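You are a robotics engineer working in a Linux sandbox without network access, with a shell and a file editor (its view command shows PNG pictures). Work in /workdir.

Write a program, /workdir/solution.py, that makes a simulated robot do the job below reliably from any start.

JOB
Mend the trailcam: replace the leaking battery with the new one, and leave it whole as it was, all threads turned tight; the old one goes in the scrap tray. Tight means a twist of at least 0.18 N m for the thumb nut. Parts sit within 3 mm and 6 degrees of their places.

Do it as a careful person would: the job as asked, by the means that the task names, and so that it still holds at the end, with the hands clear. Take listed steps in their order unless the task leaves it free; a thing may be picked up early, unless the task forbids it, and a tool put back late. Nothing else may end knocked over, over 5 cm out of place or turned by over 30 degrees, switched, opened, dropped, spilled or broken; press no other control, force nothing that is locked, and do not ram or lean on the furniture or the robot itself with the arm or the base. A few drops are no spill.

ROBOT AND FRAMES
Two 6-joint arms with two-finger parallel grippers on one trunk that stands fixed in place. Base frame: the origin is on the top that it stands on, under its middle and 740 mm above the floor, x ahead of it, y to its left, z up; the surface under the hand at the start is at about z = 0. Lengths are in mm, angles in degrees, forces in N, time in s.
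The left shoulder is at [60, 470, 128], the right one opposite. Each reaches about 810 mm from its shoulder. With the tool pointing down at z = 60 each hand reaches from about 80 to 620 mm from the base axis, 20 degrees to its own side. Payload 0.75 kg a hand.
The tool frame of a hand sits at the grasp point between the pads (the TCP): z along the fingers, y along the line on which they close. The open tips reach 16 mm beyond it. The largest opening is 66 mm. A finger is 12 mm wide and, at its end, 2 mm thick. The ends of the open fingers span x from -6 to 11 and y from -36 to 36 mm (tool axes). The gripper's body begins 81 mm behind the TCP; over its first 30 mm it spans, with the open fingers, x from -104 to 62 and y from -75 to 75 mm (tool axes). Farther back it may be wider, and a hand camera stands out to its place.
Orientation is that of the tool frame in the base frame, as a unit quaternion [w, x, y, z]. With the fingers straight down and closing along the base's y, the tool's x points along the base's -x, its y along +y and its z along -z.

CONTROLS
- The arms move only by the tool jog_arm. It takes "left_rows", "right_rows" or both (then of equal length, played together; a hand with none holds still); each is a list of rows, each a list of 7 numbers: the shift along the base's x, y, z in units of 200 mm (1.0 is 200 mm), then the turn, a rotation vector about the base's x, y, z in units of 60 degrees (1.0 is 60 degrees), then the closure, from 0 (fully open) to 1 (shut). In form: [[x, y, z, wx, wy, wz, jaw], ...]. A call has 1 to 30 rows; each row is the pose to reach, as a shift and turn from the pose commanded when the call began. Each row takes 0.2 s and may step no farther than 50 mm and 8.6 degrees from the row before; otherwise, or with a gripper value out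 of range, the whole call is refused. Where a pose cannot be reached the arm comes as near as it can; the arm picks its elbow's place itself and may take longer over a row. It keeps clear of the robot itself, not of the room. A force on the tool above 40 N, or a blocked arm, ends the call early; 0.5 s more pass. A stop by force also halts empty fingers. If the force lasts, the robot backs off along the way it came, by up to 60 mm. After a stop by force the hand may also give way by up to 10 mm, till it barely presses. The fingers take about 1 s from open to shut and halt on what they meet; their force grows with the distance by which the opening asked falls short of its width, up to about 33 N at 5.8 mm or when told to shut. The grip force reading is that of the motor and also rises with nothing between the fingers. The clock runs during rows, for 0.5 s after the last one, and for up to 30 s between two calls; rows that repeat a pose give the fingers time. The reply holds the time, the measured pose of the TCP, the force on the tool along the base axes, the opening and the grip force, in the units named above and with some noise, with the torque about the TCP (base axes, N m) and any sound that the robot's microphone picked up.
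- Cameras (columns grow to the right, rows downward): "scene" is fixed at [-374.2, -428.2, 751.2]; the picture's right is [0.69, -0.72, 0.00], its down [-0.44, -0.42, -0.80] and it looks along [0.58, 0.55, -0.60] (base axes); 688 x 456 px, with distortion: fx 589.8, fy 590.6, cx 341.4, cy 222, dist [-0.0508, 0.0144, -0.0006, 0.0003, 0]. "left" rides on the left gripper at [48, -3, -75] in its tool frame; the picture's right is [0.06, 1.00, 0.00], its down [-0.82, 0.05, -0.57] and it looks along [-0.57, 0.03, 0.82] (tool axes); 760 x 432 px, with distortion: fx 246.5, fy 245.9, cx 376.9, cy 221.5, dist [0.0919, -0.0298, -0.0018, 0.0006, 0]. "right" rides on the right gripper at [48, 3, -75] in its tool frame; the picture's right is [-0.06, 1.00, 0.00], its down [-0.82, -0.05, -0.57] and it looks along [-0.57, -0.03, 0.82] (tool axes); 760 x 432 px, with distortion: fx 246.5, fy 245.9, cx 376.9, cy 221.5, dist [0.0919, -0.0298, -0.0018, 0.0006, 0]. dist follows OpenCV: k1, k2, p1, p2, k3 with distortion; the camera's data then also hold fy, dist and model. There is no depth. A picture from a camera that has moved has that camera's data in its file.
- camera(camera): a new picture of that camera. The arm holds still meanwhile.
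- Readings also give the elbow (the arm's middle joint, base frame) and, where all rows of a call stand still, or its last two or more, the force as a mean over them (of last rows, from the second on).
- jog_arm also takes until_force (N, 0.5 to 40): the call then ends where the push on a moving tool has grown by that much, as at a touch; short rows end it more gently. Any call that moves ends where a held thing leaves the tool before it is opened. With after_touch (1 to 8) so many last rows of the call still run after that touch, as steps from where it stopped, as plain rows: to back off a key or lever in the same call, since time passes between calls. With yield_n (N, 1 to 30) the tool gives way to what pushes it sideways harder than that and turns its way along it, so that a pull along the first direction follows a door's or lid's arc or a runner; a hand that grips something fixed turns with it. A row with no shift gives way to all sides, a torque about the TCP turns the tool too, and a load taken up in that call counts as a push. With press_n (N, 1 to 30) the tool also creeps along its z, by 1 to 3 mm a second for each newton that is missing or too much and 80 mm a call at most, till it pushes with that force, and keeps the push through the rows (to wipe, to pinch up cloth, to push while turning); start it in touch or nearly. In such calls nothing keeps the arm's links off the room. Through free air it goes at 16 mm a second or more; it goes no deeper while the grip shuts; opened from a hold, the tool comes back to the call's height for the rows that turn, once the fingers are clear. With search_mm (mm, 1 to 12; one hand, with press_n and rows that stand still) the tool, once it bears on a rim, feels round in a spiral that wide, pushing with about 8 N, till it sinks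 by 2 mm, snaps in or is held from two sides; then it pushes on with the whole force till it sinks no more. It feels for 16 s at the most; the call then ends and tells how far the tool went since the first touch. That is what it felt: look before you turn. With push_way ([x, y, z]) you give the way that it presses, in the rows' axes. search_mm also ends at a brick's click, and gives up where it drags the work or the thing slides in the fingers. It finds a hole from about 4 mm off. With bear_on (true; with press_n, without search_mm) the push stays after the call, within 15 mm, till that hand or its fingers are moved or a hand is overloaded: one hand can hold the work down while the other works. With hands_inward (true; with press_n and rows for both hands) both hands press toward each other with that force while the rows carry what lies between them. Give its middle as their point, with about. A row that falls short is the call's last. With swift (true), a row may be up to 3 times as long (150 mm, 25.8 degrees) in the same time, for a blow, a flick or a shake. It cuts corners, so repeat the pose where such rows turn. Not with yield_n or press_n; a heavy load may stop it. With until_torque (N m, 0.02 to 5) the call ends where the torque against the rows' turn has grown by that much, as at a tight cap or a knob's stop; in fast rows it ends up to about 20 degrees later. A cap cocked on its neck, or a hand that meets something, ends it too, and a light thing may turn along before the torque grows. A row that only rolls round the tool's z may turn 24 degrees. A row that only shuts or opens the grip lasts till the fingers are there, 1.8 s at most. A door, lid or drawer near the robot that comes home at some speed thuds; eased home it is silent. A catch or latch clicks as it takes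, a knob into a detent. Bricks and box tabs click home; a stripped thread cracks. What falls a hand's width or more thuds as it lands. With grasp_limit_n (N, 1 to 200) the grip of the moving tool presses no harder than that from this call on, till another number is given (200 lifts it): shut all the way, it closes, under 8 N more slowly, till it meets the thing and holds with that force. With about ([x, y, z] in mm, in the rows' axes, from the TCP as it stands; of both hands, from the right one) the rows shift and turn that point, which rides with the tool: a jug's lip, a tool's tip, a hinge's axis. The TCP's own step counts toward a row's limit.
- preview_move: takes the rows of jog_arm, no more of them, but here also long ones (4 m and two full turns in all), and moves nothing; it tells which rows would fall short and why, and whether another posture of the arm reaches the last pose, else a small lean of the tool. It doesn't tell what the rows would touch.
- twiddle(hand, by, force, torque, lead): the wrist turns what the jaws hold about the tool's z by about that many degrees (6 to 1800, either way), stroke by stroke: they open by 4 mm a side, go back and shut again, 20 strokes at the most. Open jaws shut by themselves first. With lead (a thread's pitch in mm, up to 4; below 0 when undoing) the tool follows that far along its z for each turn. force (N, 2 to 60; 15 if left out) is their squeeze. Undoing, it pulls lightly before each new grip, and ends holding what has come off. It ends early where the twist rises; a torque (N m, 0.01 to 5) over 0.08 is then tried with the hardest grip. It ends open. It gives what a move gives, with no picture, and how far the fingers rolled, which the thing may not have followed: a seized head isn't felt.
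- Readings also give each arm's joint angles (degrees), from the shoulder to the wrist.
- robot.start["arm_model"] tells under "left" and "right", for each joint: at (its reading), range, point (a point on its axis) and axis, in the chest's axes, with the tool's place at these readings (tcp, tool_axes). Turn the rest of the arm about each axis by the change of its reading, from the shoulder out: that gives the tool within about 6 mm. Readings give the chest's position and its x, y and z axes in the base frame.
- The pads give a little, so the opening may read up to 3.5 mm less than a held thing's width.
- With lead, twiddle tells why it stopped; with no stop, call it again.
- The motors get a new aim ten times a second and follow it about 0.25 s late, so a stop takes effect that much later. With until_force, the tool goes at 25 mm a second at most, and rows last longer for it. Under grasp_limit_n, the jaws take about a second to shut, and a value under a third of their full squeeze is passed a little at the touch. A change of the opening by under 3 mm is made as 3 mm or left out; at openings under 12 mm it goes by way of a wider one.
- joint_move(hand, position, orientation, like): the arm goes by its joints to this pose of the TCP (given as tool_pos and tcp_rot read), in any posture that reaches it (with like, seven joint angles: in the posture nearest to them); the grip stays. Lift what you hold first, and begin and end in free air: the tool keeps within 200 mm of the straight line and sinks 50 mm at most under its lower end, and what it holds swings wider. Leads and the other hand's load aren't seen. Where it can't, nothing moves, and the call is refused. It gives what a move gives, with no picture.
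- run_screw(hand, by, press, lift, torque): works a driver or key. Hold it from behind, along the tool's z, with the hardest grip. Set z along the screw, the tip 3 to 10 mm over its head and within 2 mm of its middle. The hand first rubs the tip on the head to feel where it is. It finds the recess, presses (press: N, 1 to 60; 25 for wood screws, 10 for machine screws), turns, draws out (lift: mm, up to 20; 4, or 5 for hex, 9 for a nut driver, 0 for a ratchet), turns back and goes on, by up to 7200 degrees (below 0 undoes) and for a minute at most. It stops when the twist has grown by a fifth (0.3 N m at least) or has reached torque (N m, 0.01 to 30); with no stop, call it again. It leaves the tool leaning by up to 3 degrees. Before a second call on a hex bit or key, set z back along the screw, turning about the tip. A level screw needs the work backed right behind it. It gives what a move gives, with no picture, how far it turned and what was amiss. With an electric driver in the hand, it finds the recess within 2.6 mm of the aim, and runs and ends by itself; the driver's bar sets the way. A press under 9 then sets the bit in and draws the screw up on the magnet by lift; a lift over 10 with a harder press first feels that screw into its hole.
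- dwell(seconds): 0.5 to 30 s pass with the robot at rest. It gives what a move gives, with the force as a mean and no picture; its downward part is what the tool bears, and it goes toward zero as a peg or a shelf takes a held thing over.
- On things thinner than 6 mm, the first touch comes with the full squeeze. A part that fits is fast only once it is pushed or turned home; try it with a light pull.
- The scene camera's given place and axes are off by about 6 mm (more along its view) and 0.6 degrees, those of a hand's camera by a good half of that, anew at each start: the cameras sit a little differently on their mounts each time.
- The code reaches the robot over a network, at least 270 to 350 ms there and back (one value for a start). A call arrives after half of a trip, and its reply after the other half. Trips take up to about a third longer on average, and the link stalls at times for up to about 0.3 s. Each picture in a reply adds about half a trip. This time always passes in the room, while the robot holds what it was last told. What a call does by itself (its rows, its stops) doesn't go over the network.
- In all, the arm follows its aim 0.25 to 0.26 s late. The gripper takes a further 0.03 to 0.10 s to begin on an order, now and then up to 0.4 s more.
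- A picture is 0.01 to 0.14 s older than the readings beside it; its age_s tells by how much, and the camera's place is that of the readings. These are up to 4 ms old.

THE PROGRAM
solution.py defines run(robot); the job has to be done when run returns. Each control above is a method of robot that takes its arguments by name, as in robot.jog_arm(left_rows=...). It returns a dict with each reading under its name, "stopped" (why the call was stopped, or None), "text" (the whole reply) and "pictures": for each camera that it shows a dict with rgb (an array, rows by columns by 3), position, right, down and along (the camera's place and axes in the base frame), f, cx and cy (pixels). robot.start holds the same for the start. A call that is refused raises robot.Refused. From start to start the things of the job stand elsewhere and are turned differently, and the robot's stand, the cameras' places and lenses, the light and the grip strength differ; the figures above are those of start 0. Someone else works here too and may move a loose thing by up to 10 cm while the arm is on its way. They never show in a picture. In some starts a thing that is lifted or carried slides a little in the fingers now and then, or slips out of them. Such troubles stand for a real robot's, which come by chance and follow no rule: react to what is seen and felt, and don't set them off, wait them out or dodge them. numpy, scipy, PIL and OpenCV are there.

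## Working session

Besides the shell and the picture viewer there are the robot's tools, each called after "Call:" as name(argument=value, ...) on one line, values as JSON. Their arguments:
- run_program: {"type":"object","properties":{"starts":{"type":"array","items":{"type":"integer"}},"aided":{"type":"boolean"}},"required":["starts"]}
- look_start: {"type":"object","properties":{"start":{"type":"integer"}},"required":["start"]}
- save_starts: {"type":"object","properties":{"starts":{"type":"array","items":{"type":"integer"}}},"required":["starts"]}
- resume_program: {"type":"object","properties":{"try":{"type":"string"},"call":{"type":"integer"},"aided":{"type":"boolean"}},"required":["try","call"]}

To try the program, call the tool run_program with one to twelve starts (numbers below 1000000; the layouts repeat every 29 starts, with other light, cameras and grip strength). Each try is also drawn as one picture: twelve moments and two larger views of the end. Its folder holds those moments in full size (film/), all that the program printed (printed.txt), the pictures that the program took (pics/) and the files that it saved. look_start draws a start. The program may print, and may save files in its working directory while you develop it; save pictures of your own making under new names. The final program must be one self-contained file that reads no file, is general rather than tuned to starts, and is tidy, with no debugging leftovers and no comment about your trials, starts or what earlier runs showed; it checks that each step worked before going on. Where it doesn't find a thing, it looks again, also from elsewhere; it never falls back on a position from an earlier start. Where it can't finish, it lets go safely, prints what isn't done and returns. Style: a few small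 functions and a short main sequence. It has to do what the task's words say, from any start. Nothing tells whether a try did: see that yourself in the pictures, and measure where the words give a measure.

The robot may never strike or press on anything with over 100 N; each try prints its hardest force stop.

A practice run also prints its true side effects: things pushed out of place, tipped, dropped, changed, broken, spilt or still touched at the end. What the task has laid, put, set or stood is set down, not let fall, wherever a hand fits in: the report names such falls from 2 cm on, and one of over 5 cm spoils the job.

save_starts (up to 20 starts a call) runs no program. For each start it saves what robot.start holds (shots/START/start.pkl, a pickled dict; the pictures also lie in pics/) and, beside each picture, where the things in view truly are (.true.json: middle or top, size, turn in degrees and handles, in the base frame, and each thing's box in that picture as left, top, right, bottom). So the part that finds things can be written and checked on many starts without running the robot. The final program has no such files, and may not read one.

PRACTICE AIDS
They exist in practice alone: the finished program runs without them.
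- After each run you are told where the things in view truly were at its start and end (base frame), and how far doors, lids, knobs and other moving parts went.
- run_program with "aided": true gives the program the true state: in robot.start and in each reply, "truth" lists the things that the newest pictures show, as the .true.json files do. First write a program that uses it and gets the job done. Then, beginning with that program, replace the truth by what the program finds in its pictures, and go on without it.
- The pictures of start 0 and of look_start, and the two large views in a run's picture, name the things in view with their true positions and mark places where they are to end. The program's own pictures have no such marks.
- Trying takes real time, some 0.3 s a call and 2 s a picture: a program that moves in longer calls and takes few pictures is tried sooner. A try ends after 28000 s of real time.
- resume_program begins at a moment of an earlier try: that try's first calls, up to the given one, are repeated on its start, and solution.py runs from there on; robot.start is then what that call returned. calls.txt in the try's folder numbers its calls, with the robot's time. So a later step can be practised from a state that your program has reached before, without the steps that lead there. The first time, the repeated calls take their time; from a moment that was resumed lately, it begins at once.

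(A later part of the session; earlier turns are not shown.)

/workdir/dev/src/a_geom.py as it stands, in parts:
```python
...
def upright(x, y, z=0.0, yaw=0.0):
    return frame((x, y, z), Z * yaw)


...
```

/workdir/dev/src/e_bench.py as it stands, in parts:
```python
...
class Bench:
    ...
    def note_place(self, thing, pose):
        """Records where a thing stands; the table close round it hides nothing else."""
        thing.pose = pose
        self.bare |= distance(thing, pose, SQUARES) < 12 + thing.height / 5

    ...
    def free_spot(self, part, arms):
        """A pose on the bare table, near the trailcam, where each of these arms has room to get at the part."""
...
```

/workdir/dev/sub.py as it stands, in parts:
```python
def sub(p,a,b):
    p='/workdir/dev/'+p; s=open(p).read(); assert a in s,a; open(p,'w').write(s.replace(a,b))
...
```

```bash
cd /workdir/dev; cat src/e_bench.py
```

```text
# ---------------------------------------------------------------- the bench: what stands where

TRUNK_RADIUS, TRUNK_FOOT = 30, (80, 105)
LOOKOUTS, LOOKOUT_HEIGHT = ((200, 110), (300, 200), (130, 260)), 325


def beyond(x, y, half_length, half_width):
    """Distance from a rectangle about the origin; below 0 inside it."""
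    dx, dy = abs(x) - half_length, abs(y) - half_width
    return np.hypot(np.maximum(dx, 0), np.maximum(dy, 0)) + np.minimum(np.maximum(dx, dy), 0)


def distance(thing, pose, points):
    """Level distance of points from the thing's footprint."""
    x, y, _ = apply(inv(pose), points).T
    return np.hypot(x, y) - thing.width / 2 if thing.round else beyond(x, y, thing.length / 2, thing.width / 2)


def hand_room(grip, gap, obstacles):
    """Distance, across the fingers, from the hand at this pose to the nearest of these points."""
    x, y, z = apply(inv(grip), obstacles).T
    body, camera = beyond(x + 21, y, 83, 75)[z < -73], beyond(x - 48, y, 27, 26)[z < -56]
    fingers = beyond(x, y, np.minimum(16 - 0.3 * z, 32), np.minimum(gap / 2 + 12 - 0.45 * z, 75))[z < TIP + 3]
    return np.r_[body, camera, fingers, 100].min()


def best_grip(arm, part, pose, obstacles, least_room=5, any_way=False):
    """The part's pose, turned to suit the arm if it is round, and the hand's pose on it; None, None if there is none.

    A load stays as it is held; with any_way an empty hand may also lean, or take the part the other way round.
    """
    near, options = obstacles[norm((obstacles - pose[:3, 3])[:, :2]) < 220], []
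    for yaw in range(0, 360, 10 if part.round else 180 if any_way else 360):
        turned = pose @ upright(0, 0, 0, yaw)
        for lean in (0, 15, -15, 30, -30) if any_way else (0,):
            grip = turned @ (inv(arm.hold) if arm.load else part.grip)
            grip = grip @ frame(Z * (12 - abs(lean) / 15), Y * lean) @ frame(-Z * 12)
            room = hand_room(grip, part.grip_width + 20, near)
            if room > least_room and arm.reaches(grip) and arm.reaches(raised(grip, 65)):
                ease = min(room, 20) - 0.8 * abs(lean) - (0.02 * abs(arm.solve(grip)[5]) if part.round else yaw / 15)
                options.append((ease, turned if part.round else pose, grip))
    return max(options, key=itemgetter(0), default=[None] * 3)[1:]


class Bench:
    """The two arms, the nearer one first, and what is known of the things."""

    def __init__(self, robot):
        self.robot, self.arms = robot, [Arm(robot, 'left'), Arm(robot, 'right')]
        self.trailcam = Thing('trailcam', [block(136, 52, 0, 165)], 'green')
        self.tray = Thing('scrap tray', TRAY, 'red')
        self.nuts = [thumb_nut(STUD_X), thumb_nut(-STUD_X)]
        self.cover = Part('cover', COVER, 'green', (0, 125), grip_height=35, entry=52, home=2.2)
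        self.bar = Part('contact bar', BAR, 'red', (0, 147), grip_height=24, entry=30, home=8)
        self.cells = [battery('battery', -30), battery('leaking battery', 0), battery('battery', 30)]
        self.new_cell = battery('new battery', 0, rise=None)
        self.parts = [*self.nuts, self.cover, self.bar, *self.cells, self.new_cell]
        self.bare = np.zeros(len(SQUARES), bool)

    def seat(self, part):
        return self.trailcam.pose @ part.place

    def assembly(self):
        """The solids of the trailcam as it now is."""
        return BODY + [Solid(apply(raised(part.place, part.rise), solid.corners))
                       for part in self.parts if part.rise is not None for solid in part.solids]

    def standing(self, but):
        return [thing for thing in (self.trailcam, self.tray, *self.parts) if thing.pose is not None and thing is not but]

    def note_place(self, thing, pose):
        """Records where a thing stands; the table close round it hides nothing else."""
        thing.pose = pose
        self.bare |= distance(thing, pose, SQUARES) < 12 + thing.height / 5

    def free_squares(self, but):
        """The squares that were seen bare, and on which nothing is known to stand but this thing."""
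        free = closed(self.bare.reshape(GRID.shape[:2]), 5) > 0
        free[[0, -1]] = free[:, [0, -1]] = False
        return np.all([free.ravel(), norm(SQUARES) > TRUNK_RADIUS]
                      + [distance(thing, thing.pose, SQUARES) > 3 for thing in self.standing(but)], axis=0)

    def obstacles(self, but):
        """Points on the sides of all that borders on the free table. What is not known counts as tall."""
        free = self.free_squares(but)
        border = SQUARES[cv2.dilate(np.uint8(free).reshape(GRID.shape[:2]), None).ravel() > free]
        heights = np.where((TRUNK_RADIUS < norm(border)) & (norm(border) < TRUNK_FOOT[0]), TRUNK_FOOT[1], 270)
        for thing in self.standing(but):
            heights[distance(thing, thing.pose, border) <= 3] = 123 if thing is self.trailcam else thing.height
        upper = [solid.samples[::4, 0] for solid in self.assembly()[len(BODY):]]
        studs = drum(3, 150, STUD_TOP, [(-STUD_X, 0), (STUD_X, 0)]).corners
        return np.vstack([border + np.outer(heights, Z) * part for part in np.linspace(0.1, 1, 7)]
                         + [apply(self.trailcam.pose, np.vstack(upper + [studs])), drum(TRUNK_RADIUS, 150, 270).corners])

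    def free_spot(self, part, arms):
        """A pose on the bare table, near the trailcam, where each of these arms has room to get at the part."""
        obstacles, spots = self.obstacles(part), []
        for at in SQUARES[self.free_squares(part) & (SQUARES[:, :2] % 18 == 0).all(1) & (SQUARES[:, 0] > 40)]:
            reach = {arm: norm((at - arm.shoulder[:3, 3])[:2]) for arm in self.arms}
            if all(200 < reach[arm] < 550 for arm in arms):
                near = obstacles[norm((obstacles - at)[:, :2]) < 200]
                far = 0.5 * norm(at - self.trailcam.pose[:3, 3]) + 2 * max(0, *(reach[arm] - 440 for arm in arms))
                shared = max(reach.values()) < 620  # kept for passing things from hand to hand
                for pose in (upright(*at, yaw) for yaw in range(0, 1 if part.round else 360, 30)):
                    gaps = distance(part, pose, near)
                    gap, to_tall = np.r_[gaps, 60].min(), np.r_[gaps[near[:, 2] > 100], 130].min()
                    if gap > 25:
                        spots.append((far + 150 * shared - 4 * gap - 2 * to_tall, pose))
        for room in (25, 10):
            for _, pose in sorted(spots, key=itemgetter(0))[:500]:
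                handy = part.round or all(abs(arm.solve(pose @ part.grip)[5]) < 110 for arm in arms)
                if handy and all(best_grip(arm, part, pose, obstacles, room)[0] is not None for arm in arms):
                    return pose
        raise Failed(f'there is no free place for the {part.name}')

    def use(self, arm):
        """Makes this arm the one at work, with the other out of its way."""
        if arm is not self.arm:
            withdraw(self.arm)
        self.arm = arm
        if not arm.calibrated:
            survey(self, arm)
        return arm


def withdraw(arm):
    arm.travel(arm.drawn_in(raised(arm.pose, LOOKOUT_HEIGHT - arm.pose[2, 3])))
    arm.move(arm.facing((270, 420 * arm.outward, LOOKOUT_HEIGHT), 0))


# ---------------------------------------------------------------- finding things

def look_round(arm, x, y):
    """Pictures to all sides from above this place."""
    views = []
    for roll in (-144, -72, 0, 72, 144):
        arm.travel(arm.drawn_in(arm.facing((x, y, LOOKOUT_HEIGHT), roll)))
        views.append(arm.look())
    return views


def lock_on(bench, arm, views, solids):
    """Gives the arm its first fix on the trailcam, by the sighting that the pictures bear out best."""
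    def fix(sighting):
        _, pose, first = sighting
        known = pose if bench.trailcam.pose is None else bench.trailcam.pose
        arm.forget_errors()
        arm.errors[:3] = (known - pose)[:3, 3]
        if norm(arm.errors[:3]) < 90 and arm.register(first, solids, known):
            return sum(arm.register(view, solids, known) for view in views), known
        arm.forget_errors()
        return 0, None
    shape = Thing('trailcam', [block(136, 52, 0, 125 if bench.cover.rise is None else 165)], 'green')
    seen = sorted([(*sighting, view) for view in views for sighting in sightings(view, shape)], key=itemgetter(0))
    return fix(max(seen[-5:], key=lambda sighting: fix(sighting)[0]))[1] if seen else None


def survey(bench, arm):
    """Finds the trailcam, learns the arm's errors from it, and notes the bare table, the tray and the new battery."""
    solids = bench.assembly()
    arm.forget_errors()
    arm.open()
    mounted = arm.find_mount()
    for x, y in LOOKOUTS:
        views = look_round(arm, x, y * arm.outward)
        mounted = arm.find_mount() or mounted
        pose = lock_on(bench, arm, views, solids) if mounted else None
        if pose is not None:
            break
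    else:
        raise Failed('the trailcam was not found')
    misfits = []
    for roll in (140, 80, 25, -25, -80, -140):
        arm.travel(arm.drawn_in(arm.facing(apply(pose, Z * 220), roll) @ frame(X * 60, Y * 4 * np.sign(roll))))
        views.append(arm.look())
        if not arm.register(views[-1], solids, pose):
            misfits.append(views[-1])
    if sum(not arm.register(view, solids, pose) for view in misfits) > 1:
        raise Mishap('the pictures of the trailcam disagree')
    arm.calibrated = True
    if bench.trailcam.pose is None:
        bench.note_place(bench.trailcam, arm.anchor() @ pose)
    for view in views:
        view.pose = arm.camera(arm.errors, view.joints)
        bench.bare |= view.shows('table', SQUARES)
    for thing in (bench.tray, bench.new_cell):
        if thing.pose is None and bench.cover.rise == 0 and bench.new_cell.rise is None:
            spot(bench, thing, views)


def spot(bench, thing, views):
    """Notes where these pictures show the thing standing. Returns whether they do."""
    where, found = thing.pose is None or bench.free_squares(thing), []
    for view in views:
        for _, pose in sightings(view, thing, where):
            eye, top = view.pose[:3, 3], apply(pose, Z * thing.height)
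            behind = [(other, eye + (top - eye) * (eye[2] - other.height) / (eye[2] - top[2]))
                      for other in bench.standing(thing) if other.colour == thing.colour]
            if all(distance(other, other.pose, at) > 5 for other, at in behind + [(o, top) for o in bench.standing(thing)]):
                score = np.mean(sorted(other.likeness(thing, pose) for other in views)[-2:])
                last = view.pose if thing.pose is None else thing.pose
                found += [(score - norm((pose - last)[:2, 3]) / 1000, pose)] * bool(score > 0.5)
    if found:
        pose = max(found, key=itemgetter(0))[1]
        reversed_ = thing.pose is not None and pose[:3, 0] @ thing.pose[:3, 0] < 0
        bench.note_place(thing, pose @ upright(0, 0, 0, 180 * reversed_))
    return bool(found)


def search(bench, thing):
    """Looks for a thing from above where it was, then from elsewhere."""
    arms = [bench.arm] if bench.arm.load else bench.arms
    places = [] if thing.pose is None else [(bench.arm, max(thing.pose[0, 3], 130), thing.pose[1, 3])]
    for arm, x, y in places + [(arm, x, y * arm.outward) for arm in arms for x, y in LOOKOUTS]:
        if spot(bench, thing, look_round(bench.use(arm), x, y)):
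            return
    raise Failed(f'the {thing.name} was not found')


def hover(bench, arm, thing):
    """Brings the hand over a thing on the table, following it if it has been moved.

    Returns the poses of part and hand for taking it, or for setting the load on it; None, None if this arm can't.
    """
    part = arm.load or thing
    viewpoint = frame((-10, 0, -170) if arm.load else (0 if part.round else 20, 0, -100))
    for _ in range(5):
        pose, grip = best_grip(bench.use(arm), part, thing.pose, bench.obstacles(thing), any_way=not arm.load)
        if pose is None:
            return None, None
        arm.travel(arm.drawn_in(grip @ viewpoint))
        view = arm.look()
        if not spot(bench, thing, [view]):
            search(bench, thing)
        elif norm((thing.pose - pose)[:2, 3]) < 12 and (part.round or norm(turn_between(thing.pose, pose)) < 10):
            exact = measure(view, thing, thing.pose, [5, 4, 0.5, 0.3, 0.3, 0.01 if thing.round else 4])
            exact = upright(*exact[:3, 3], heading((pose if part.round else exact)[:, 0]))
            return exact, exact @ inv(pose) @ grip
    raise Failed(f'the {thing.name} was not found')


def check_leak(bench):
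    """Makes sure that the crusted, greenish battery is the middle one, which stands plus end up like the new one."""
    arm = bench.use(bench.arms[0])
    for yaw in (90, 0, -90):
        arm.travel(arm.drawn_in(bench.trailcam.pose @ upright(0, 0, 215, yaw) @ DOWN))
        view = arm.look()
        tops = [sample(view.rgb, view.pixels(apply(inv(view.pose) @ bench.seat(cell), drum(8, 47, 48).corners)))
                for cell in bench.cells]
        one, middle, other = np.log(np.median(tops, axis=1) + 6) @ (-0.5, 1, -0.5)
        if middle > max(one, other) + 0.025:
            return
    raise Failed('the middle battery does not seem to be the leaking one')
```

```bash
cd /workdir/dev; cat src/f_job.py
```

```text
# ---------------------------------------------------------------- taking and putting

def over(part, grip):
    """The hand's pose drawn back from this grip till the fingertips are clear of the part."""
    return grip @ frame(Z * (part.grip_height - part.height - TIP - 7))


def close_on(arm, part, force=200):
    """Shuts the fingers on the part; a little higher if they meet something wider."""
    for _ in range(3):
        gap = arm.shut(force)
        if gap < part.grip_width + 1.5:
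            break
        arm.open(part.grip_width + 14)
        arm.move(raised(arm.pose, 1.5))
    if not -4 < gap - part.grip_width < 1.5:
        raise Mishap('the fingers did not close on it')


def grasp(arm, part, grip):
    """From over the part: brings the open fingers down round it and shuts them."""
    arm.open(part.grip_width + 20)
    goal = frame((grip - over(part, grip))[:3, 3]) @ arm.settle(over(part, grip), within=1.2)
    for _ in range(2):
        arm.move(goal, 6)
        if (arm.pose - grip)[2, 3] < 5.5:
            arm.settle(grip, within=0.8)
            return close_on(arm, part)
    raise Mishap('the fingers came down on something')


def lift(arm, part, pose, by):
    """Lifts the gripped part, which is at this pose."""
    arm.load, arm.hold = part, inv(arm.pose) @ pose
    part.pose = part.rise = None
    arm.move(raised(arm.pose, by), 4, 0)


def check_hold(arm):
    """Measures how the load now lies in the fingers."""
    if not arm.holding:
        raise Mishap('it slipped out of the fingers')
    view = arm.look()
    tool = view.pose @ inv(frame(arm.errors[12:15], arm.errors[15:18]) @ arm.mount)
    arm.hold = inv(tool) @ measure(view, arm.load, tool @ arm.hold, [1.5, 0.5, 3, 0.5, 1.5, 0.5], (0, 4, 8))


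def let_go(arm, part, play=14):
    """Opens the fingers and lifts them clear of the part."""
    arm.load = None
    arm.open(part.grip_width + play)
    arm.move(raised(arm.pose, part.height - part.grip_height + TIP + 10), 6)


def pick_up(bench, part, arms):
    """Picks the part up from the table with the first of these arms that can get at it, and returns that arm."""
    for arm in arms:
        bench.use(arm).open()
        pose, grip = hover(bench, arm, part)
        if pose is not None:
            arm.move(over(part, grip), 20)
            if arm.look().likeness(part, pose) < 0.2:
                raise Mishap('it has been moved')
            grasp(arm, part, grip)
            lift(arm, part, pose, 40)
            check_hold(arm)
            return arm
    raise Failed(f'no hand can get at the {part.name}')


def take(bench, part):
    """Takes the part from wherever it is, and returns the arm that holds it."""
    if part.rise is None:
        return pick_up(bench, part, bench.arms)
    arm = bench.use(bench.arms[0])
    if part in bench.nuts:
        pose = unscrew(bench, arm, part)
    else:
        pose = raised(bench.seat(part), part.rise)
        arm.travel(over(part, pose @ part.grip))
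        grasp(arm, part, pose @ part.grip)
    lift(arm, part, pose, part.entry - part.rise + 8)
    return arm


def set_down(bench, arm, pose):
    """Stands the load at this pose, feeling for what bears it."""
    part = arm.load
    arm.travel(raised(pose @ inv(arm.hold), 40))
    check_hold(arm)
    goal = pose @ inv(arm.hold)
    arm.move(raised(goal, 12), 8)
    arm.lower(goal, 8)
    arm.move(arm.pose, press=0)
    there = arm.pose @ arm.hold
    bench.note_place(part, upright(*there[:3, 3], heading(there[:, 0])))
    let_go(arm, part)


def put_aside(bench, arm, taker):
    """Stands the load on a free place from which the taker can pick it up."""
    pose = bench.free_spot(arm.load, {arm, taker})
    set_down(bench, arm, best_grip(arm, arm.load, pose, bench.obstacles(arm.load))[0])


def hand_over(bench, giver, taker):
    """Gets the load into a fresh grip of the taker by way of the table."""
    part = giver.load
    put_aside(bench, giver, taker)
    return pick_up(bench, part, [taker])


def insert(arm, seat):
    """Lowers the load onto its seat. Where it is held up, it is lifted a little and tried at the likeliest place left."""
    part = arm.load
    arm.travel(raised(seat @ part.grip, part.entry + 14))
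    check_hold(arm)
    offsets = np.stack(np.meshgrid(*[np.arange(-5, 5.1, 0.2)] * 2, 0), -1).reshape(-1, 3)
    chance, left = 1 / (1 + norm(offsets / (1.5, 1, 1)) ** 3), part.entry + 1
    for _ in range(20):
        offset, before = offsets[chance.argmax()], left
        goal = arm.settle(seat @ frame(offset + Z * (left + 3)) @ inv(arm.hold), part.grip_height)
        left = arm.lower(raised(goal, -left - 3), 9)
        if left < part.home:
            return
        reached = (inv(seat) @ arm.pose @ arm.hold)[:3, 3] * (1, 1, 0)
        for tried in (offset, reached):
            chance *= 1 - 0.7 * np.exp(-norm(offsets - tried) ** 2 / 0.8)
        if left < before - 4:
            chance /= 1 + norm((offsets - reached) / 1.8) ** 4
        arm.move(raised(arm.pose, 3), 3, 0)
    raise Mishap('it does not go in')


def feel(bench, arm, part, start=0):
    """Feels with the shut fingertips, from so far above, whether and how high the part sits on its place."""
    top = raised(bench.seat(part), part.height + SHUT_TIP) @ DOWN
    arm.travel(raised(top, start + 12))
    arm.shut()
    left = arm.lower(raised(arm.settle(raised(top, start + 6), within=1.5), -start - 6), 8)
    arm.move(raised(top, left + 15), 8, 0)
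    part.rise = None if left < -3.5 else 0 if left < 2.3 else left


# ---------------------------------------------------------------- threads

PITCH, THREAD_LENGTH, STROKE = 1.0, 6.0, 300
TWIST_AIM, TWIST_LEAST = 0.29, 0.23  # N m; the job asks for 0.18


def nut_pose(bench, arm, nut, rise, roll):
    """The nut's pose on its stud, turned to suit a wrist at this roll."""
    return arm.facing(apply(bench.seat(nut), Z * rise), roll) @ DOWN


def comes_up(arm):
    """Whether what the hand holds follows a light pull."""
    held = arm.pose
    arm.move(raised(held, 3), press=-6)
    free = (arm.pose - held)[2, 3] > 2.2
    arm.move(arm.pose if free else held, press=0)
    return free


def regrip(arm, nut, pose, force=200):
    arm.open(nut.width + 12)
    arm.roll(arm.solve(pose @ nut.grip)[5] - arm.joints[5])
    arm.settle(pose @ nut.grip, within=0.8)
    close_on(arm, nut, force)


def unscrew(bench, arm, nut):
    """Turns the nut off its thread, stroke by stroke. Returns its pose in the hand."""
    pose = nut_pose(bench, arm, nut, nut.rise, STROKE / 2)
    arm.travel(over(nut, pose @ nut.grip))
    grasp(arm, nut, pose @ nut.grip)
    for _ in range(16):
        hold = inv(arm.pose) @ pose
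        arm.roll(-STROKE)
        nut.rise = min(nut.rise + PITCH * STROKE / 360, THREAD_LENGTH)
        if comes_up(arm):
            return arm.pose @ hold
        pose = nut_pose(bench, arm, nut, nut.rise, STROKE / 2)
        regrip(arm, nut, pose)
    raise Mishap('it does not come off')


def tighten(arm, friction):
    """Turns the gripped nut on in small steps up to the twist aimed at. Returns the greatest twist that it bore."""
    twist = 0
    for step in range(45):
        arm.roll(1.5, rest=6)
        twist = max(twist, arm.read('ft_torque')[2] - friction)
        if twist > TWIST_AIM or (step > 5 and twist < 0.07):
            break
    return twist


def screw_on(bench, arm, nut):
    """Runs the nut, which the hand holds on its stud, down with a light grip, and then tightens it."""
    arm.move(arm.pose, press=4)
    arm.roll(STROKE, rest=6, until_torque=0.14)
    friction = [arm.read('ft_torque')[2]]
    if comes_up(arm):
        raise Mishap('it did not catch its thread')
    arm.load, nut.rise = None, THREAD_LENGTH - PITCH
    for stroke in range(14):
        regrip(arm, nut, nut_pose(bench, arm, nut, 1, -STROKE / 2), 20)
        seated = arm.roll(STROKE, rest=6, until_torque=0.14)
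        friction.append(arm.read('ft_torque')[2])
        nut.rise = max(nut.rise - PITCH * STROKE / 360, 0)
        if seated or stroke > 8:
            let_go(arm, nut, 20)
            arm.reset_aim()
            grasp(arm, nut, nut_pose(bench, arm, nut, 0, -60) @ nut.grip)
            if tighten(arm, max(np.median(friction), 0)) > TWIST_LEAST:
                return let_go(arm, nut)
    raise Mishap('it does not get tight')


# ---------------------------------------------------------------- the job

def prepare(bench, _):
    """Finds the things, and gives the work to the arm that is nearer to the trailcam."""
    for arm in bench.arms:
        arm.reset_aim()
    withdraw(bench.arms[1])
    bench.use(bench.arms[0])
    for thing in (bench.tray, bench.new_cell):
        if thing.pose is None:
            search(bench, thing)
    pose = bench.trailcam.pose
    bench.arms.sort(key=lambda arm: norm((arm.shoulder - pose)[:2, 3]))
    if pose[:3, 0] @ (bench.arms[0].shoulder - pose)[:3, 3] < 0:
        bench.trailcam.pose = pose @ upright(0, 0, 0, 180)


def remove(bench, part):
    if part.rise is None:
        return search(bench, part)
    arm = take(bench, part)
    put_aside(bench, arm, arm)


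def scrap(bench, cell):
    if cell.rise == 0:
        check_leak(bench)
    arm = take(bench, cell)
    pose, _ = hover(bench, arm, bench.tray)
    if pose is None:
        arm = hand_over(bench, arm, bench.arms[arm is bench.arms[0]])
        pose, _ = hover(bench, arm, bench.tray)
    if pose is None:
        raise Failed('no hand can get at the scrap tray')
    set_down(bench, arm, raised(pose, TRAY_FLOOR))
    arm.open()
    arm.travel(arm.drawn_in(raised(arm.pose, 75) @ frame(X * 20)))
    stands, cell.pose = cell.pose, None
    if not spot(bench, bench.tray, [arm.look()]):
        search(bench, bench.tray)
    cell.pose = stands
    if distance(bench.tray, bench.tray.pose, stands[:3, 3]) > -cell.width / 2:
        raise Mishap('it is not in the tray')


def fit(bench, part):
    arm = take(bench, part)
    for _ in range(2):
        if arm is not bench.arms[0] or norm(turn_between(part.grip, inv(arm.hold))) > 8:
            arm = hand_over(bench, arm, bench.arms[0])
    if part in bench.nuts:
        insert(arm, nut_pose(bench, arm, part, 0, -STROKE / 2))
        screw_on(bench, arm, part)
    else:
        insert(arm, bench.seat(part))
        arm.move(arm.pose, press=0)
        part.rise = 0
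        let_go(arm, part, 4 if part.round else 14)  # rails run close beside the batteries
    feel(bench, arm, part)
    if part.rise != 0:
        raise Mishap('it does not sit in its place')


def recover(bench):
    """After a mishap: lifts the hand clear, stands what it still holds on the table, and finds what it has lost."""
    arm, part = bench.arm, bench.arm.load
    if arm.holding:
        last = None
    else:
        last, arm.load = part and arm.pose @ arm.hold, None
        arm.open(arm.read('finger_gap') + 5)
    arm.move(arm.drawn_in(raised(arm.pose, 60)), 4, 0)
    arm.reset_aim()
    if arm.load:
        put_aside(bench, arm, arm)
    elif part:
        if norm((last - bench.seat(part))[:2, 3]) < 8:
            feel(bench, arm, part, part.entry)
        if part.rise is None:
            part.pose = upright(*last[:2, 3], 0, heading(last[:, 0]))


def attempt(bench, step, part):
    """Does a step, beginning it anew after a mishap."""
    for tried in range(5):
        try:
            if tried:
                recover(bench)
            return step(bench, part)
        except (Mishap, bench.robot.Refused) as mishap:
            print(f'{step.__name__} {part.name}: {mishap}')
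    raise Failed(f'the {part.name} could not be handled')


def stand_clear(bench):
    """Lets go of what is still held, on the table if that can be done, and takes the hand away."""
    try:
        if bench.arm.load:
            recover(bench)
    except (Failed, bench.robot.Refused) as trouble:
        print(f'Could not set the part down: {trouble}')
    bench.arm.open(bench.arm.read('finger_gap') + 5)
    withdraw(bench.arm)


def run(robot):
    bench = Bench(robot)
    outer = [*bench.nuts, bench.cover, bench.bar]
    steps = [(prepare, bench.trailcam), *((remove, part) for part in outer),
             (scrap, bench.cells[1]), (fit, bench.new_cell), *((fit, part) for part in reversed(outer))]
    try:
        while steps:
            attempt(bench, *steps[0])
            steps.pop(0)
        print('The trailcam is mended.')
    except Failed as trouble:
        print(f'Stopped, as {trouble}. Not done:', ', '.join(f'{step.__name__} {part.name}' for step, part in steps))
    stand_clear(bench)
```

```bash
cd /workdir/dev; cat plan.py; cat wrap.py; cat build.sh sub.py; ls ../runs | head -100
```

```text
from see import *
import time
class R: start={}
def mk(d):
    k=pickle.load(open(d+'/bench.pkl','rb')); b=Bench(R); b.bare=k['bare'].copy()
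    b.trailcam.pose,b.tray.pose,b.new_cell.pose=k['cam'],k['tray'],k['cell']
    for a in b.arms: a.errors=k['err'][a.side]
    b.arms.sort(key=lambda arm: norm((arm.shoulder-k['cam'])[:2,3]))
    if b.arms[0].side=='right': b.bare=k['bare2'].copy()
    return b,k
def lean(g): return round(np.degrees(np.arccos(min(1,-g[2,2]))))
def get(b,p,pose):
    ob=b.obstacles(p)
    for a in b.arms:
        q,g=best_grip(a,p,pose,ob,any_way=True)
        if q is not None: return a,q,g
    return None,None,None
def draw(b,extra,name):
    im=cv2.cvtColor(np.uint8(b.free_squares(None)).reshape(GRID.shape[:2])*170,8)
    for t,c in((b.trailcam,(0,120,0)),(b.tray,(255,0,0)),(b.cover,(0,255,0)),(b.bar,(255,140,0)),(b.new_cell,(0,80,255)),*[(n,(255,0,255)) for n in b.nuts]):
        im[(distance(t,t.pose,SQUARES)<0).reshape(GRID.shape[:2])]=c
    for p,c in extra: im[(norm((SQUARES-p)[:,:2])<6).reshape(GRID.shape[:2])]=c
    im=cv2.resize(np.ascontiguousarray(im[60:,:120].transpose(1,0,2)[::-1,::-1]),None,fx=1.7,fy=1.7,interpolation=0)
    cv2.putText(im,name,(280,20),0,.6,(255,255,0),2); return im
if __name__=='__main__':
  ims=[]; rng=np.random.default_rng(0); tot={}
  for d in sorted(glob.glob('/workdir/runs/01[567]_start*')):
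    b,k=mk(d); arm=b.arms[0]; o=[d[-2:]]; t0=time.time(); ex=[]
    for p in (*b.nuts,b.cover,b.bar):
        p.rise=None; arm.load,arm.hold=p,inv(p.grip)
        q=b.free_spot(p,{arm}); b.note_place(p,q); arm.load=None; o.append(f'{q[:2,3].astype(int)}')
    t1=time.time()-t0; c=b.cells[1]; c.rise=None; arm.load,arm.hold=c,inv(c.grip)
    q,g=best_grip(arm,c,b.tray.pose,b.obstacles(b.tray))
    o.append('tray '+('%.0f'%hand_room(g,46,b.obstacles(b.tray)) if q is not None else f'relay {b.free_spot(c,set(b.arms))[:2,3]}')); arm.load=None
    bad=[]
    for p in (b.tray,b.new_cell,b.bar,b.cover,*b.nuts):
        n=f=0; ob=b.obstacles(p); free=b.free_squares(p); p0=p.pose
        for i in range(int(sys.argv[1])+1):
            an=rng.uniform(0,7); q=frame(np.array([np.cos(an),np.sin(an),0])*rng.uniform(60,100)*(i>0))@p0
            if i and(distance(p,q,ob).min()<15 or not free[norm(SQUARES-q[:3,3]).argmin()] or distance(p,q,apply(b.trailcam.pose,BODY[0].samples[:,0])).min()<5): continue
            n+=1; p.pose=q
            if p is b.tray:
                ok=False
                for a in b.arms: a.load,a.hold=c,inv(c.grip); ok|=best_grip(a,c,q,ob)[0] is not None; a.load=None
            else:
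                a,qq,g=get(b,p,q); ok=a is not None; s=''
                if ok and (a is not arm or lean(g)):
                    a.load,a.hold=p,inv(g)@qq; keep=b.bare.copy()
                    if a is not arm: b.bare|=k['bare2']
                    try: s=b.free_spot(p,{a,arm})[:3,3]; ex+=[(s,(0,255,255))]*(i==0)
                    except Failed: ok=False; s='NOSPOT'; bad.append('nospot')
                    a.load=None; b.bare=keep
                if i==0 and p is b.new_cell: o.append(f'cell {a and a.side} lean {a and lean(g)} {s}')
            if not ok: f+=1; ex.append((q[:3,3],(255,255,0)))
        p.pose=p0; tot[p.name]=tot.get(p.name,0)+np.array([f,n])
        if f: bad.append(f'{p.name} {f}/{n}')
    print(*o,bad,'%.1fs'%t1,flush=True); ims.append(draw(b,ex,d[-2:]))
  print(tot); sheet(ims,5)


# ================================================================ DEV LOGGING (not in the final file)
import pickle as _pk, traceback as _tb, time as _time, sys as _sys
_LOG, _OUT, _N = [], [], [0]
np.set_printoptions(precision=2, suppress=True, linewidth=200)
def dbg(*a): _OUT.append('      # ' + ' '.join(map(str, a)))
def P(T): return None if T is None else f'{T[:3,3].round(1)} yaw {heading(T[:3,0]):.1f} z {T[:3,2].round(3)}'
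class _Robot:
    def __init__(s, r):
        s.r = r; s.start = r.start; s.Refused = r.Refused; s.tr = {}; s.old = []
        if '_REPLAY' in globals():
            s.old = _pk.load(open(f'/workdir/runs/{_REPLAY[0]}/log.pkl', 'rb'))[0][:_REPLAY[1] + 1]; s.start = s.old.pop(0)[4]
        _LOG.append((0, 'start', 'start', {}, {k: v for k, v in s.start.items() if k != 'pictures'}))
    def _do(s, name, tag, kw):
        if not s.old: return getattr(s.r, name)(**kw)
        n, t, nm, k, r = s.old.pop(0)
        if nm != name or t.split('/')[-1] != tag.split('/')[-1]: raise RuntimeError(f'replay diverged at {n}: {t} {nm} vs {tag} {name}')
        for p in (r.get('pictures') or {}).values(): p['rgb'] = cv2.imdecode(p['rgb'], 1)
        return r
    def __getattr__(s, name):
        def call(**kw):
            f = _sys._getframe(1); st = []
            while f and f.f_code.co_name not in ('run',):
                if not f.f_code.co_name.startswith(('_', '<', 'send', 'attempt')): st.append(f.f_code.co_name)
                f = f.f_back
            tag = '/'.join(st[::-1][-5:])
            try: r = s._do(name, tag, kw)
            except s.Refused as e:
                _OUT.append(f'REFUSED {tag} {name} {e} {str(kw)[:600]}'); raise
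            _N[0] += 1
            side = kw.get('hand') or kw.get('camera') or ('left' if 'left_rows' in kw else 'right')
            _LOG.append((_N[0], tag, name, kw, {k: v for k, v in r.items() if k != 'pictures' or name == 'camera'}))
            if name == 'camera': _OUT.append(f'{_N[0]} {tag} PICTURE {side}')
            else:
                g = lambda k: r[f'{side}_{k}']
                extra = {k: v for k, v in r.items() if not k.startswith(('left', 'right', 'chest')) and k not in ('text', 'pictures', 'truth', 'time') and v}
                _OUT.append(f"{_N[0]} {tag} t={r['time']} {side[0]} p={g('tool_pos')} j7={g('joint angles')[6]} F={g('contact_force')} Tz={g('ft_torque')[2]} gap={g('finger_gap')}/{g('grip_force')} {extra or ''}")
            now = {(t['name'], str(t.get('centre', t.get('top'))), t.get('yaw'), t.get('tilt')) for t in r.get('truth') or []}
            for k in sorted(now - set(s.tr), key=str): _OUT.append(f'      T {k}')
            s.tr.update(dict.fromkeys(now))
            return r
        return call
def _spy(owner, name, say):
    old = getattr(owner, name) if not isinstance(owner, dict) else owner[name]
    def _new(*a, **k):
        r = old(*a, **k); t = say(r, *a, **k)
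        if t is not None: dbg(name, t)
        return r
    owner.__setitem__(name, _new) if isinstance(owner, dict) else setattr(owner, name, _new)
_FITS, _CAL = [], []
def _fit(r, view, outline, to_camera, *a, **k):
    T = to_camera(r[1]); e = outline(T); _FITS.append((getattr(view, 'n', _N[0]), r[0], view.pixels(apply(T, e[:, 0])).astype(np.float32), T))
    if hasattr(view, 'n'): return f'share {r[0]:.2f} n {len(e)}' + (f' x {r[1]}' if len(r[1]) < 10 else '')
def _look(v, arm): v.n = _N[0]; _CAL.append((v.n, arm.side, arm.errors.copy(), arm.doubt.copy(), arm.mount.copy(), v.pose.copy(), np.packbits(v.clear), None if arm.hold is None else arm.hold.copy()))
_spy(View, 'fit', _fit); _spy(Arm, 'look', _look)
_spy(Arm, 'register', lambda r, arm, *a: f'{r} {arm.errors[:18]}')
_spy(Arm, 'move', lambda r, arm, goal, pace=0, press=None: f'to {goal[:3,3].round(1)} err {(arm.pose - goal)[:3,3].round(1)} dq {arm.joints - arm.solve(goal)} press {press and round(press,1)}')
_spy(Arm, 'settle', lambda r, arm, *a, **k: f'bias {arm.bias} slack {arm.slack}')
_spy(Arm, 'lower', lambda r, *a, **k: f'left {r:.1f}')
_spy(globals(), 'sightings', lambda r, v, t, *a, **k: f'{t.name} ' + '; '.join(f'{s:.2f} {p[:2,3].round(0)} {heading(p[:3,0]):.0f}' for s, p in r[:3]))
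_spy(globals(), 'spot', lambda r, b, t, v: f'{t.name} {r} {P(t.pose)}')
_spy(globals(), 'hover', lambda r, b, a, t: f'{a.side} {t.name} {P(r[0])} grip {P(r[1])}')
_spy(globals(), 'feel', lambda r, b, a, t, *k: f'{t.name} rise {t.rise}')
_spy(globals(), 'tighten', lambda r, a, f: f'twist {r:.2f} friction {f:.2f}')
_spy(globals(), 'check_hold', lambda r, a: f'{a.load.name} {(a.load.grip @ a.hold)[:3, 3]} {turn_between(np.eye(4), a.load.grip @ a.hold)}')
_spy(globals(), 'survey', lambda r, b, a: f'{a.side} {P(b.trailcam.pose)} {a.errors[:18]}')
_spy(View, 'likeness', lambda r, v, t, p: f'{t.name} {r:.2f}' if _sys._getframe(2).f_code.co_name == 'pick_up' else None)
def print(*a): _OUT.append('PRINT ' + ' '.join(map(str, a))); _sys.stdout.write(' '.join(map(str, a)) + '\n')
_run = run
def run(robot):
    t = _time.process_time()
    try: _run(_Robot(robot))
    except Exception: print(_tb.format_exc()[-900:])
    finally:
        _OUT.append(f'cpu {_time.process_time() - t:.1f}')
        open('out.txt', 'w').write('\n'.join(_OUT) + '\n')
        for e in _LOG:
            for p in (e[4].get('pictures') or {}).values(): p['rgb'] = cv2.imencode('.png', np.asarray(p['rgb'], np.uint8))[1]
        _pk.dump((_LOG, _FITS, _CAL), open('log.pkl', 'wb'))
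#!/bin/sh
# build.sh [final]
cd /workdir/dev
if [ "$1" = final ]; then cat src/*.py > ../solution.py; else cat src/*.py $1 wrap.py > ../solution.py; fi
cd .. && python3 -c "import solution" && wc -l solution.py
def sub(p,a,b):
    p='/workdir/dev/'+p; s=open(p).read(); assert a in s,a; open(p,'w').write(s.replace(a,b))
def cut(f,a,b,new):
    s=open(f).read(); i=s.index(a); j=s.index(b,i); open(f,'w').write(s[:i]+new+s[j:])
G='src/a_geom.py'; V='src/b_vision.py'; A='src/d_arm.py'; B='src/e_bench.py'; J='src/f_job.py'; C='src/c_things.py'
002_start1
004_start4
005_start4
006_start4
007_start0
007_start13
007_start2
007_start5
008_start2
008_start4
010_start2
010_start4
011_start2
011_start4
012_start1
012_start2
012_start3
012_start4
012_start5
012_start7
013_start1
013_start8
014_start0
014_start10
014_start11
014_start12
014_start13
014_start14
014_start6
014_start9
015_start29
015_start30
015_start31
015_start32
015_start33
015_start34
015_start35
015_start36
015_start37
015_start38
016_start39
016_start40
016_start41
016_start42
016_start43
016_start44
016_start45
016_start46
016_start47
016_start48
017_start49
017_start50
017_start51
017_start52
017_start53
017_start54
017_start55
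017_start56
017_start57
```

View /workdir/start0/pics/000_scene.png

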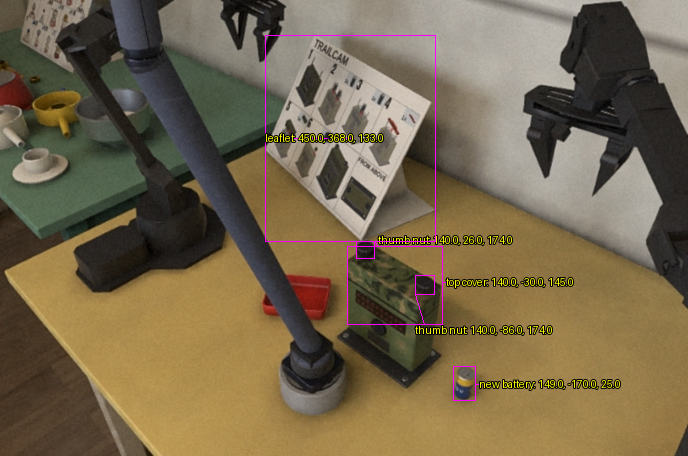

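```bash
cd /workdir/dev; python3 - <<'E'
from sub import *
sub(J,'SHUT_TIP','TIP')
sub('plan.py',"q=b.free_spot(p,{arm}); b.note_place(p,q)","""
        try: q=b.free_spot(p,{arm})
        except Failed: q=upright(600,-700); o.append('NOPLACE')
        b.note_place(p,q)""".lstrip())
E
grep -n "SHUT_TIP" -r old/v2 | head; ./build.sh; time python3 plan.py 0
```

```text
old/v2/d_arm.py:4:TIP, SHUT_TIP, FULL_GAP = 16.5, 18.7, 66.0
old/v2/f_job.py:138:    top = raised(bench.seat(part), part.height + SHUT_TIP) @ DOWN
1247 solution.py
29 [ 324 -126] [ 252 -216] [ 378 -234] [  72 -216] tray relay [306.   0.] cell right lean 15 [ 252. -306.    0.] [] 3.2s
30 [108 162] [144 252] [270 558] [ 54 198] tray 50 cell left lean 0  [] 2.7s
31 [ 72 180] [126 252] [252 540] [414  72] tray 27 cell left lean 0  [] 2.7s
32 [162 270] [378  72] [270 -18] [450  90] tray 31 cell left lean 15 [216. 234.   0.] [] 2.6s
33 [234 306] [378 162] [288 450] [432  90] tray 47 cell left lean 0  [] 3.1s
34 [ 90 162] [414 288] [342 378] [360 504] tray 33 cell left lean 0  [] 3.2s
35 [ 72 180] [162 252] [306 432] [396  72] tray 35 cell left lean 15 [ 72. 270.   0.] [] 2.7s
36 [306 306] [360 144] [288 450] [ 54 162] tray relay [126. -36.] cell left lean 0  ['scrap tray 1/1'] 3.0s
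37 [288 108] [216 288] [396  54] [252 540] tray 25 cell left lean 30 [234. 198.   0.] [] 2.7s
38 [ 54 180] [324 126] [270 468] [396  54] tray 40 cell left lean 30 [252. 180.   0.] [] 2.7s
39 [108 162] [144 252] [288 540] [ 54 198] tray 30 cell left lean 0  [] 3.1s
40 [342 324] [ 90 180] [324 468] [432 234] tray 20 cell left lean 0  [] 3.3s
41 [306 324] [396 198] [306 468] [378 324] tray 28 cell left lean 0  [] 3.1s
42 [162 270] [108 252] [396  54] [288 -18] tray relay [216. -54.] cell left lean 0  ['scrap tray 1/1'] 2.8s
43 [ 54 252] [270  72] [414  54] [252 396] tray 21 cell left lean 30 [ 54. 162.   0.] [] 2.9s
44 [108 162] [288 378] [306 522] [ 54 216] tray 21 cell left lean 0  [] 3.3s
45 [108 162] [144 252] [342 450] [414 216] tray 22 cell left lean 0  [] 3.2s
46 [ 72 162] [396 198] [162 288] [306 522] tray 23 cell left lean 15 [342. 126.   0.] [] 3.2s
47 [126 180] [ 54 234] [288 450] [144  36] tray 21 cell left lean 15 [ 54. 162.   0.] [] 3.2s
48 [ 54 252] [324 108] [414  54] [270 -36] tray 5 cell left lean 0  [] 2.4s
49 [324 378] [ 54 234] [324 522] [414 162] tray 23 cell left lean 0  [] 3.3s
50 [270  54] [306 -18] [198 630] [162 288] tray 34 cell left lean 15 [216.   0.   0.] [] 3.4s
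51 [ 54 180] [252 306] [360 126] [288 468] tray 45 cell left lean 0  [] 2.9s
52 [ 72 180] [126 252] [306 504] [396 108] tray 67 cell left lean 15 [342. 216.   0.] [] 3.1s
53 [ 72 180] [198 270] [ 54 270] [360  90] tray 35 cell left lean 0  [] 3.0s
54 [324 126] [270 180] [396  54] [486 162] tray 31 cell left lean 30 [180. 252.   0.] [] 2.9s
55 [252 612] [ 54 126] [306   0] [144 -54] tray 22 cell left lean 15 [ 54. 180.   0.] [] 3.5s
56 [396  54] [306 -18] NOPLACE [ 600 -700] [432  90] tray 26 cell left lean 0  ['cover 1/1'] 4.8s
57 [252 324] [324 126] [270 468] [ 54 180] tray 22 cell left lean 30 [306. 252.   0.] [] 3.1s
{'scrap tray': array([ 2, 29]), 'new battery': array([ 0, 29]), 'contact bar': array([ 0, 29]), 'cover': array([ 1, 29]), 'thumb nut': array([ 0, 58])}
real	2m17.868s
user	2m15.574s
sys	0m1.825s
```

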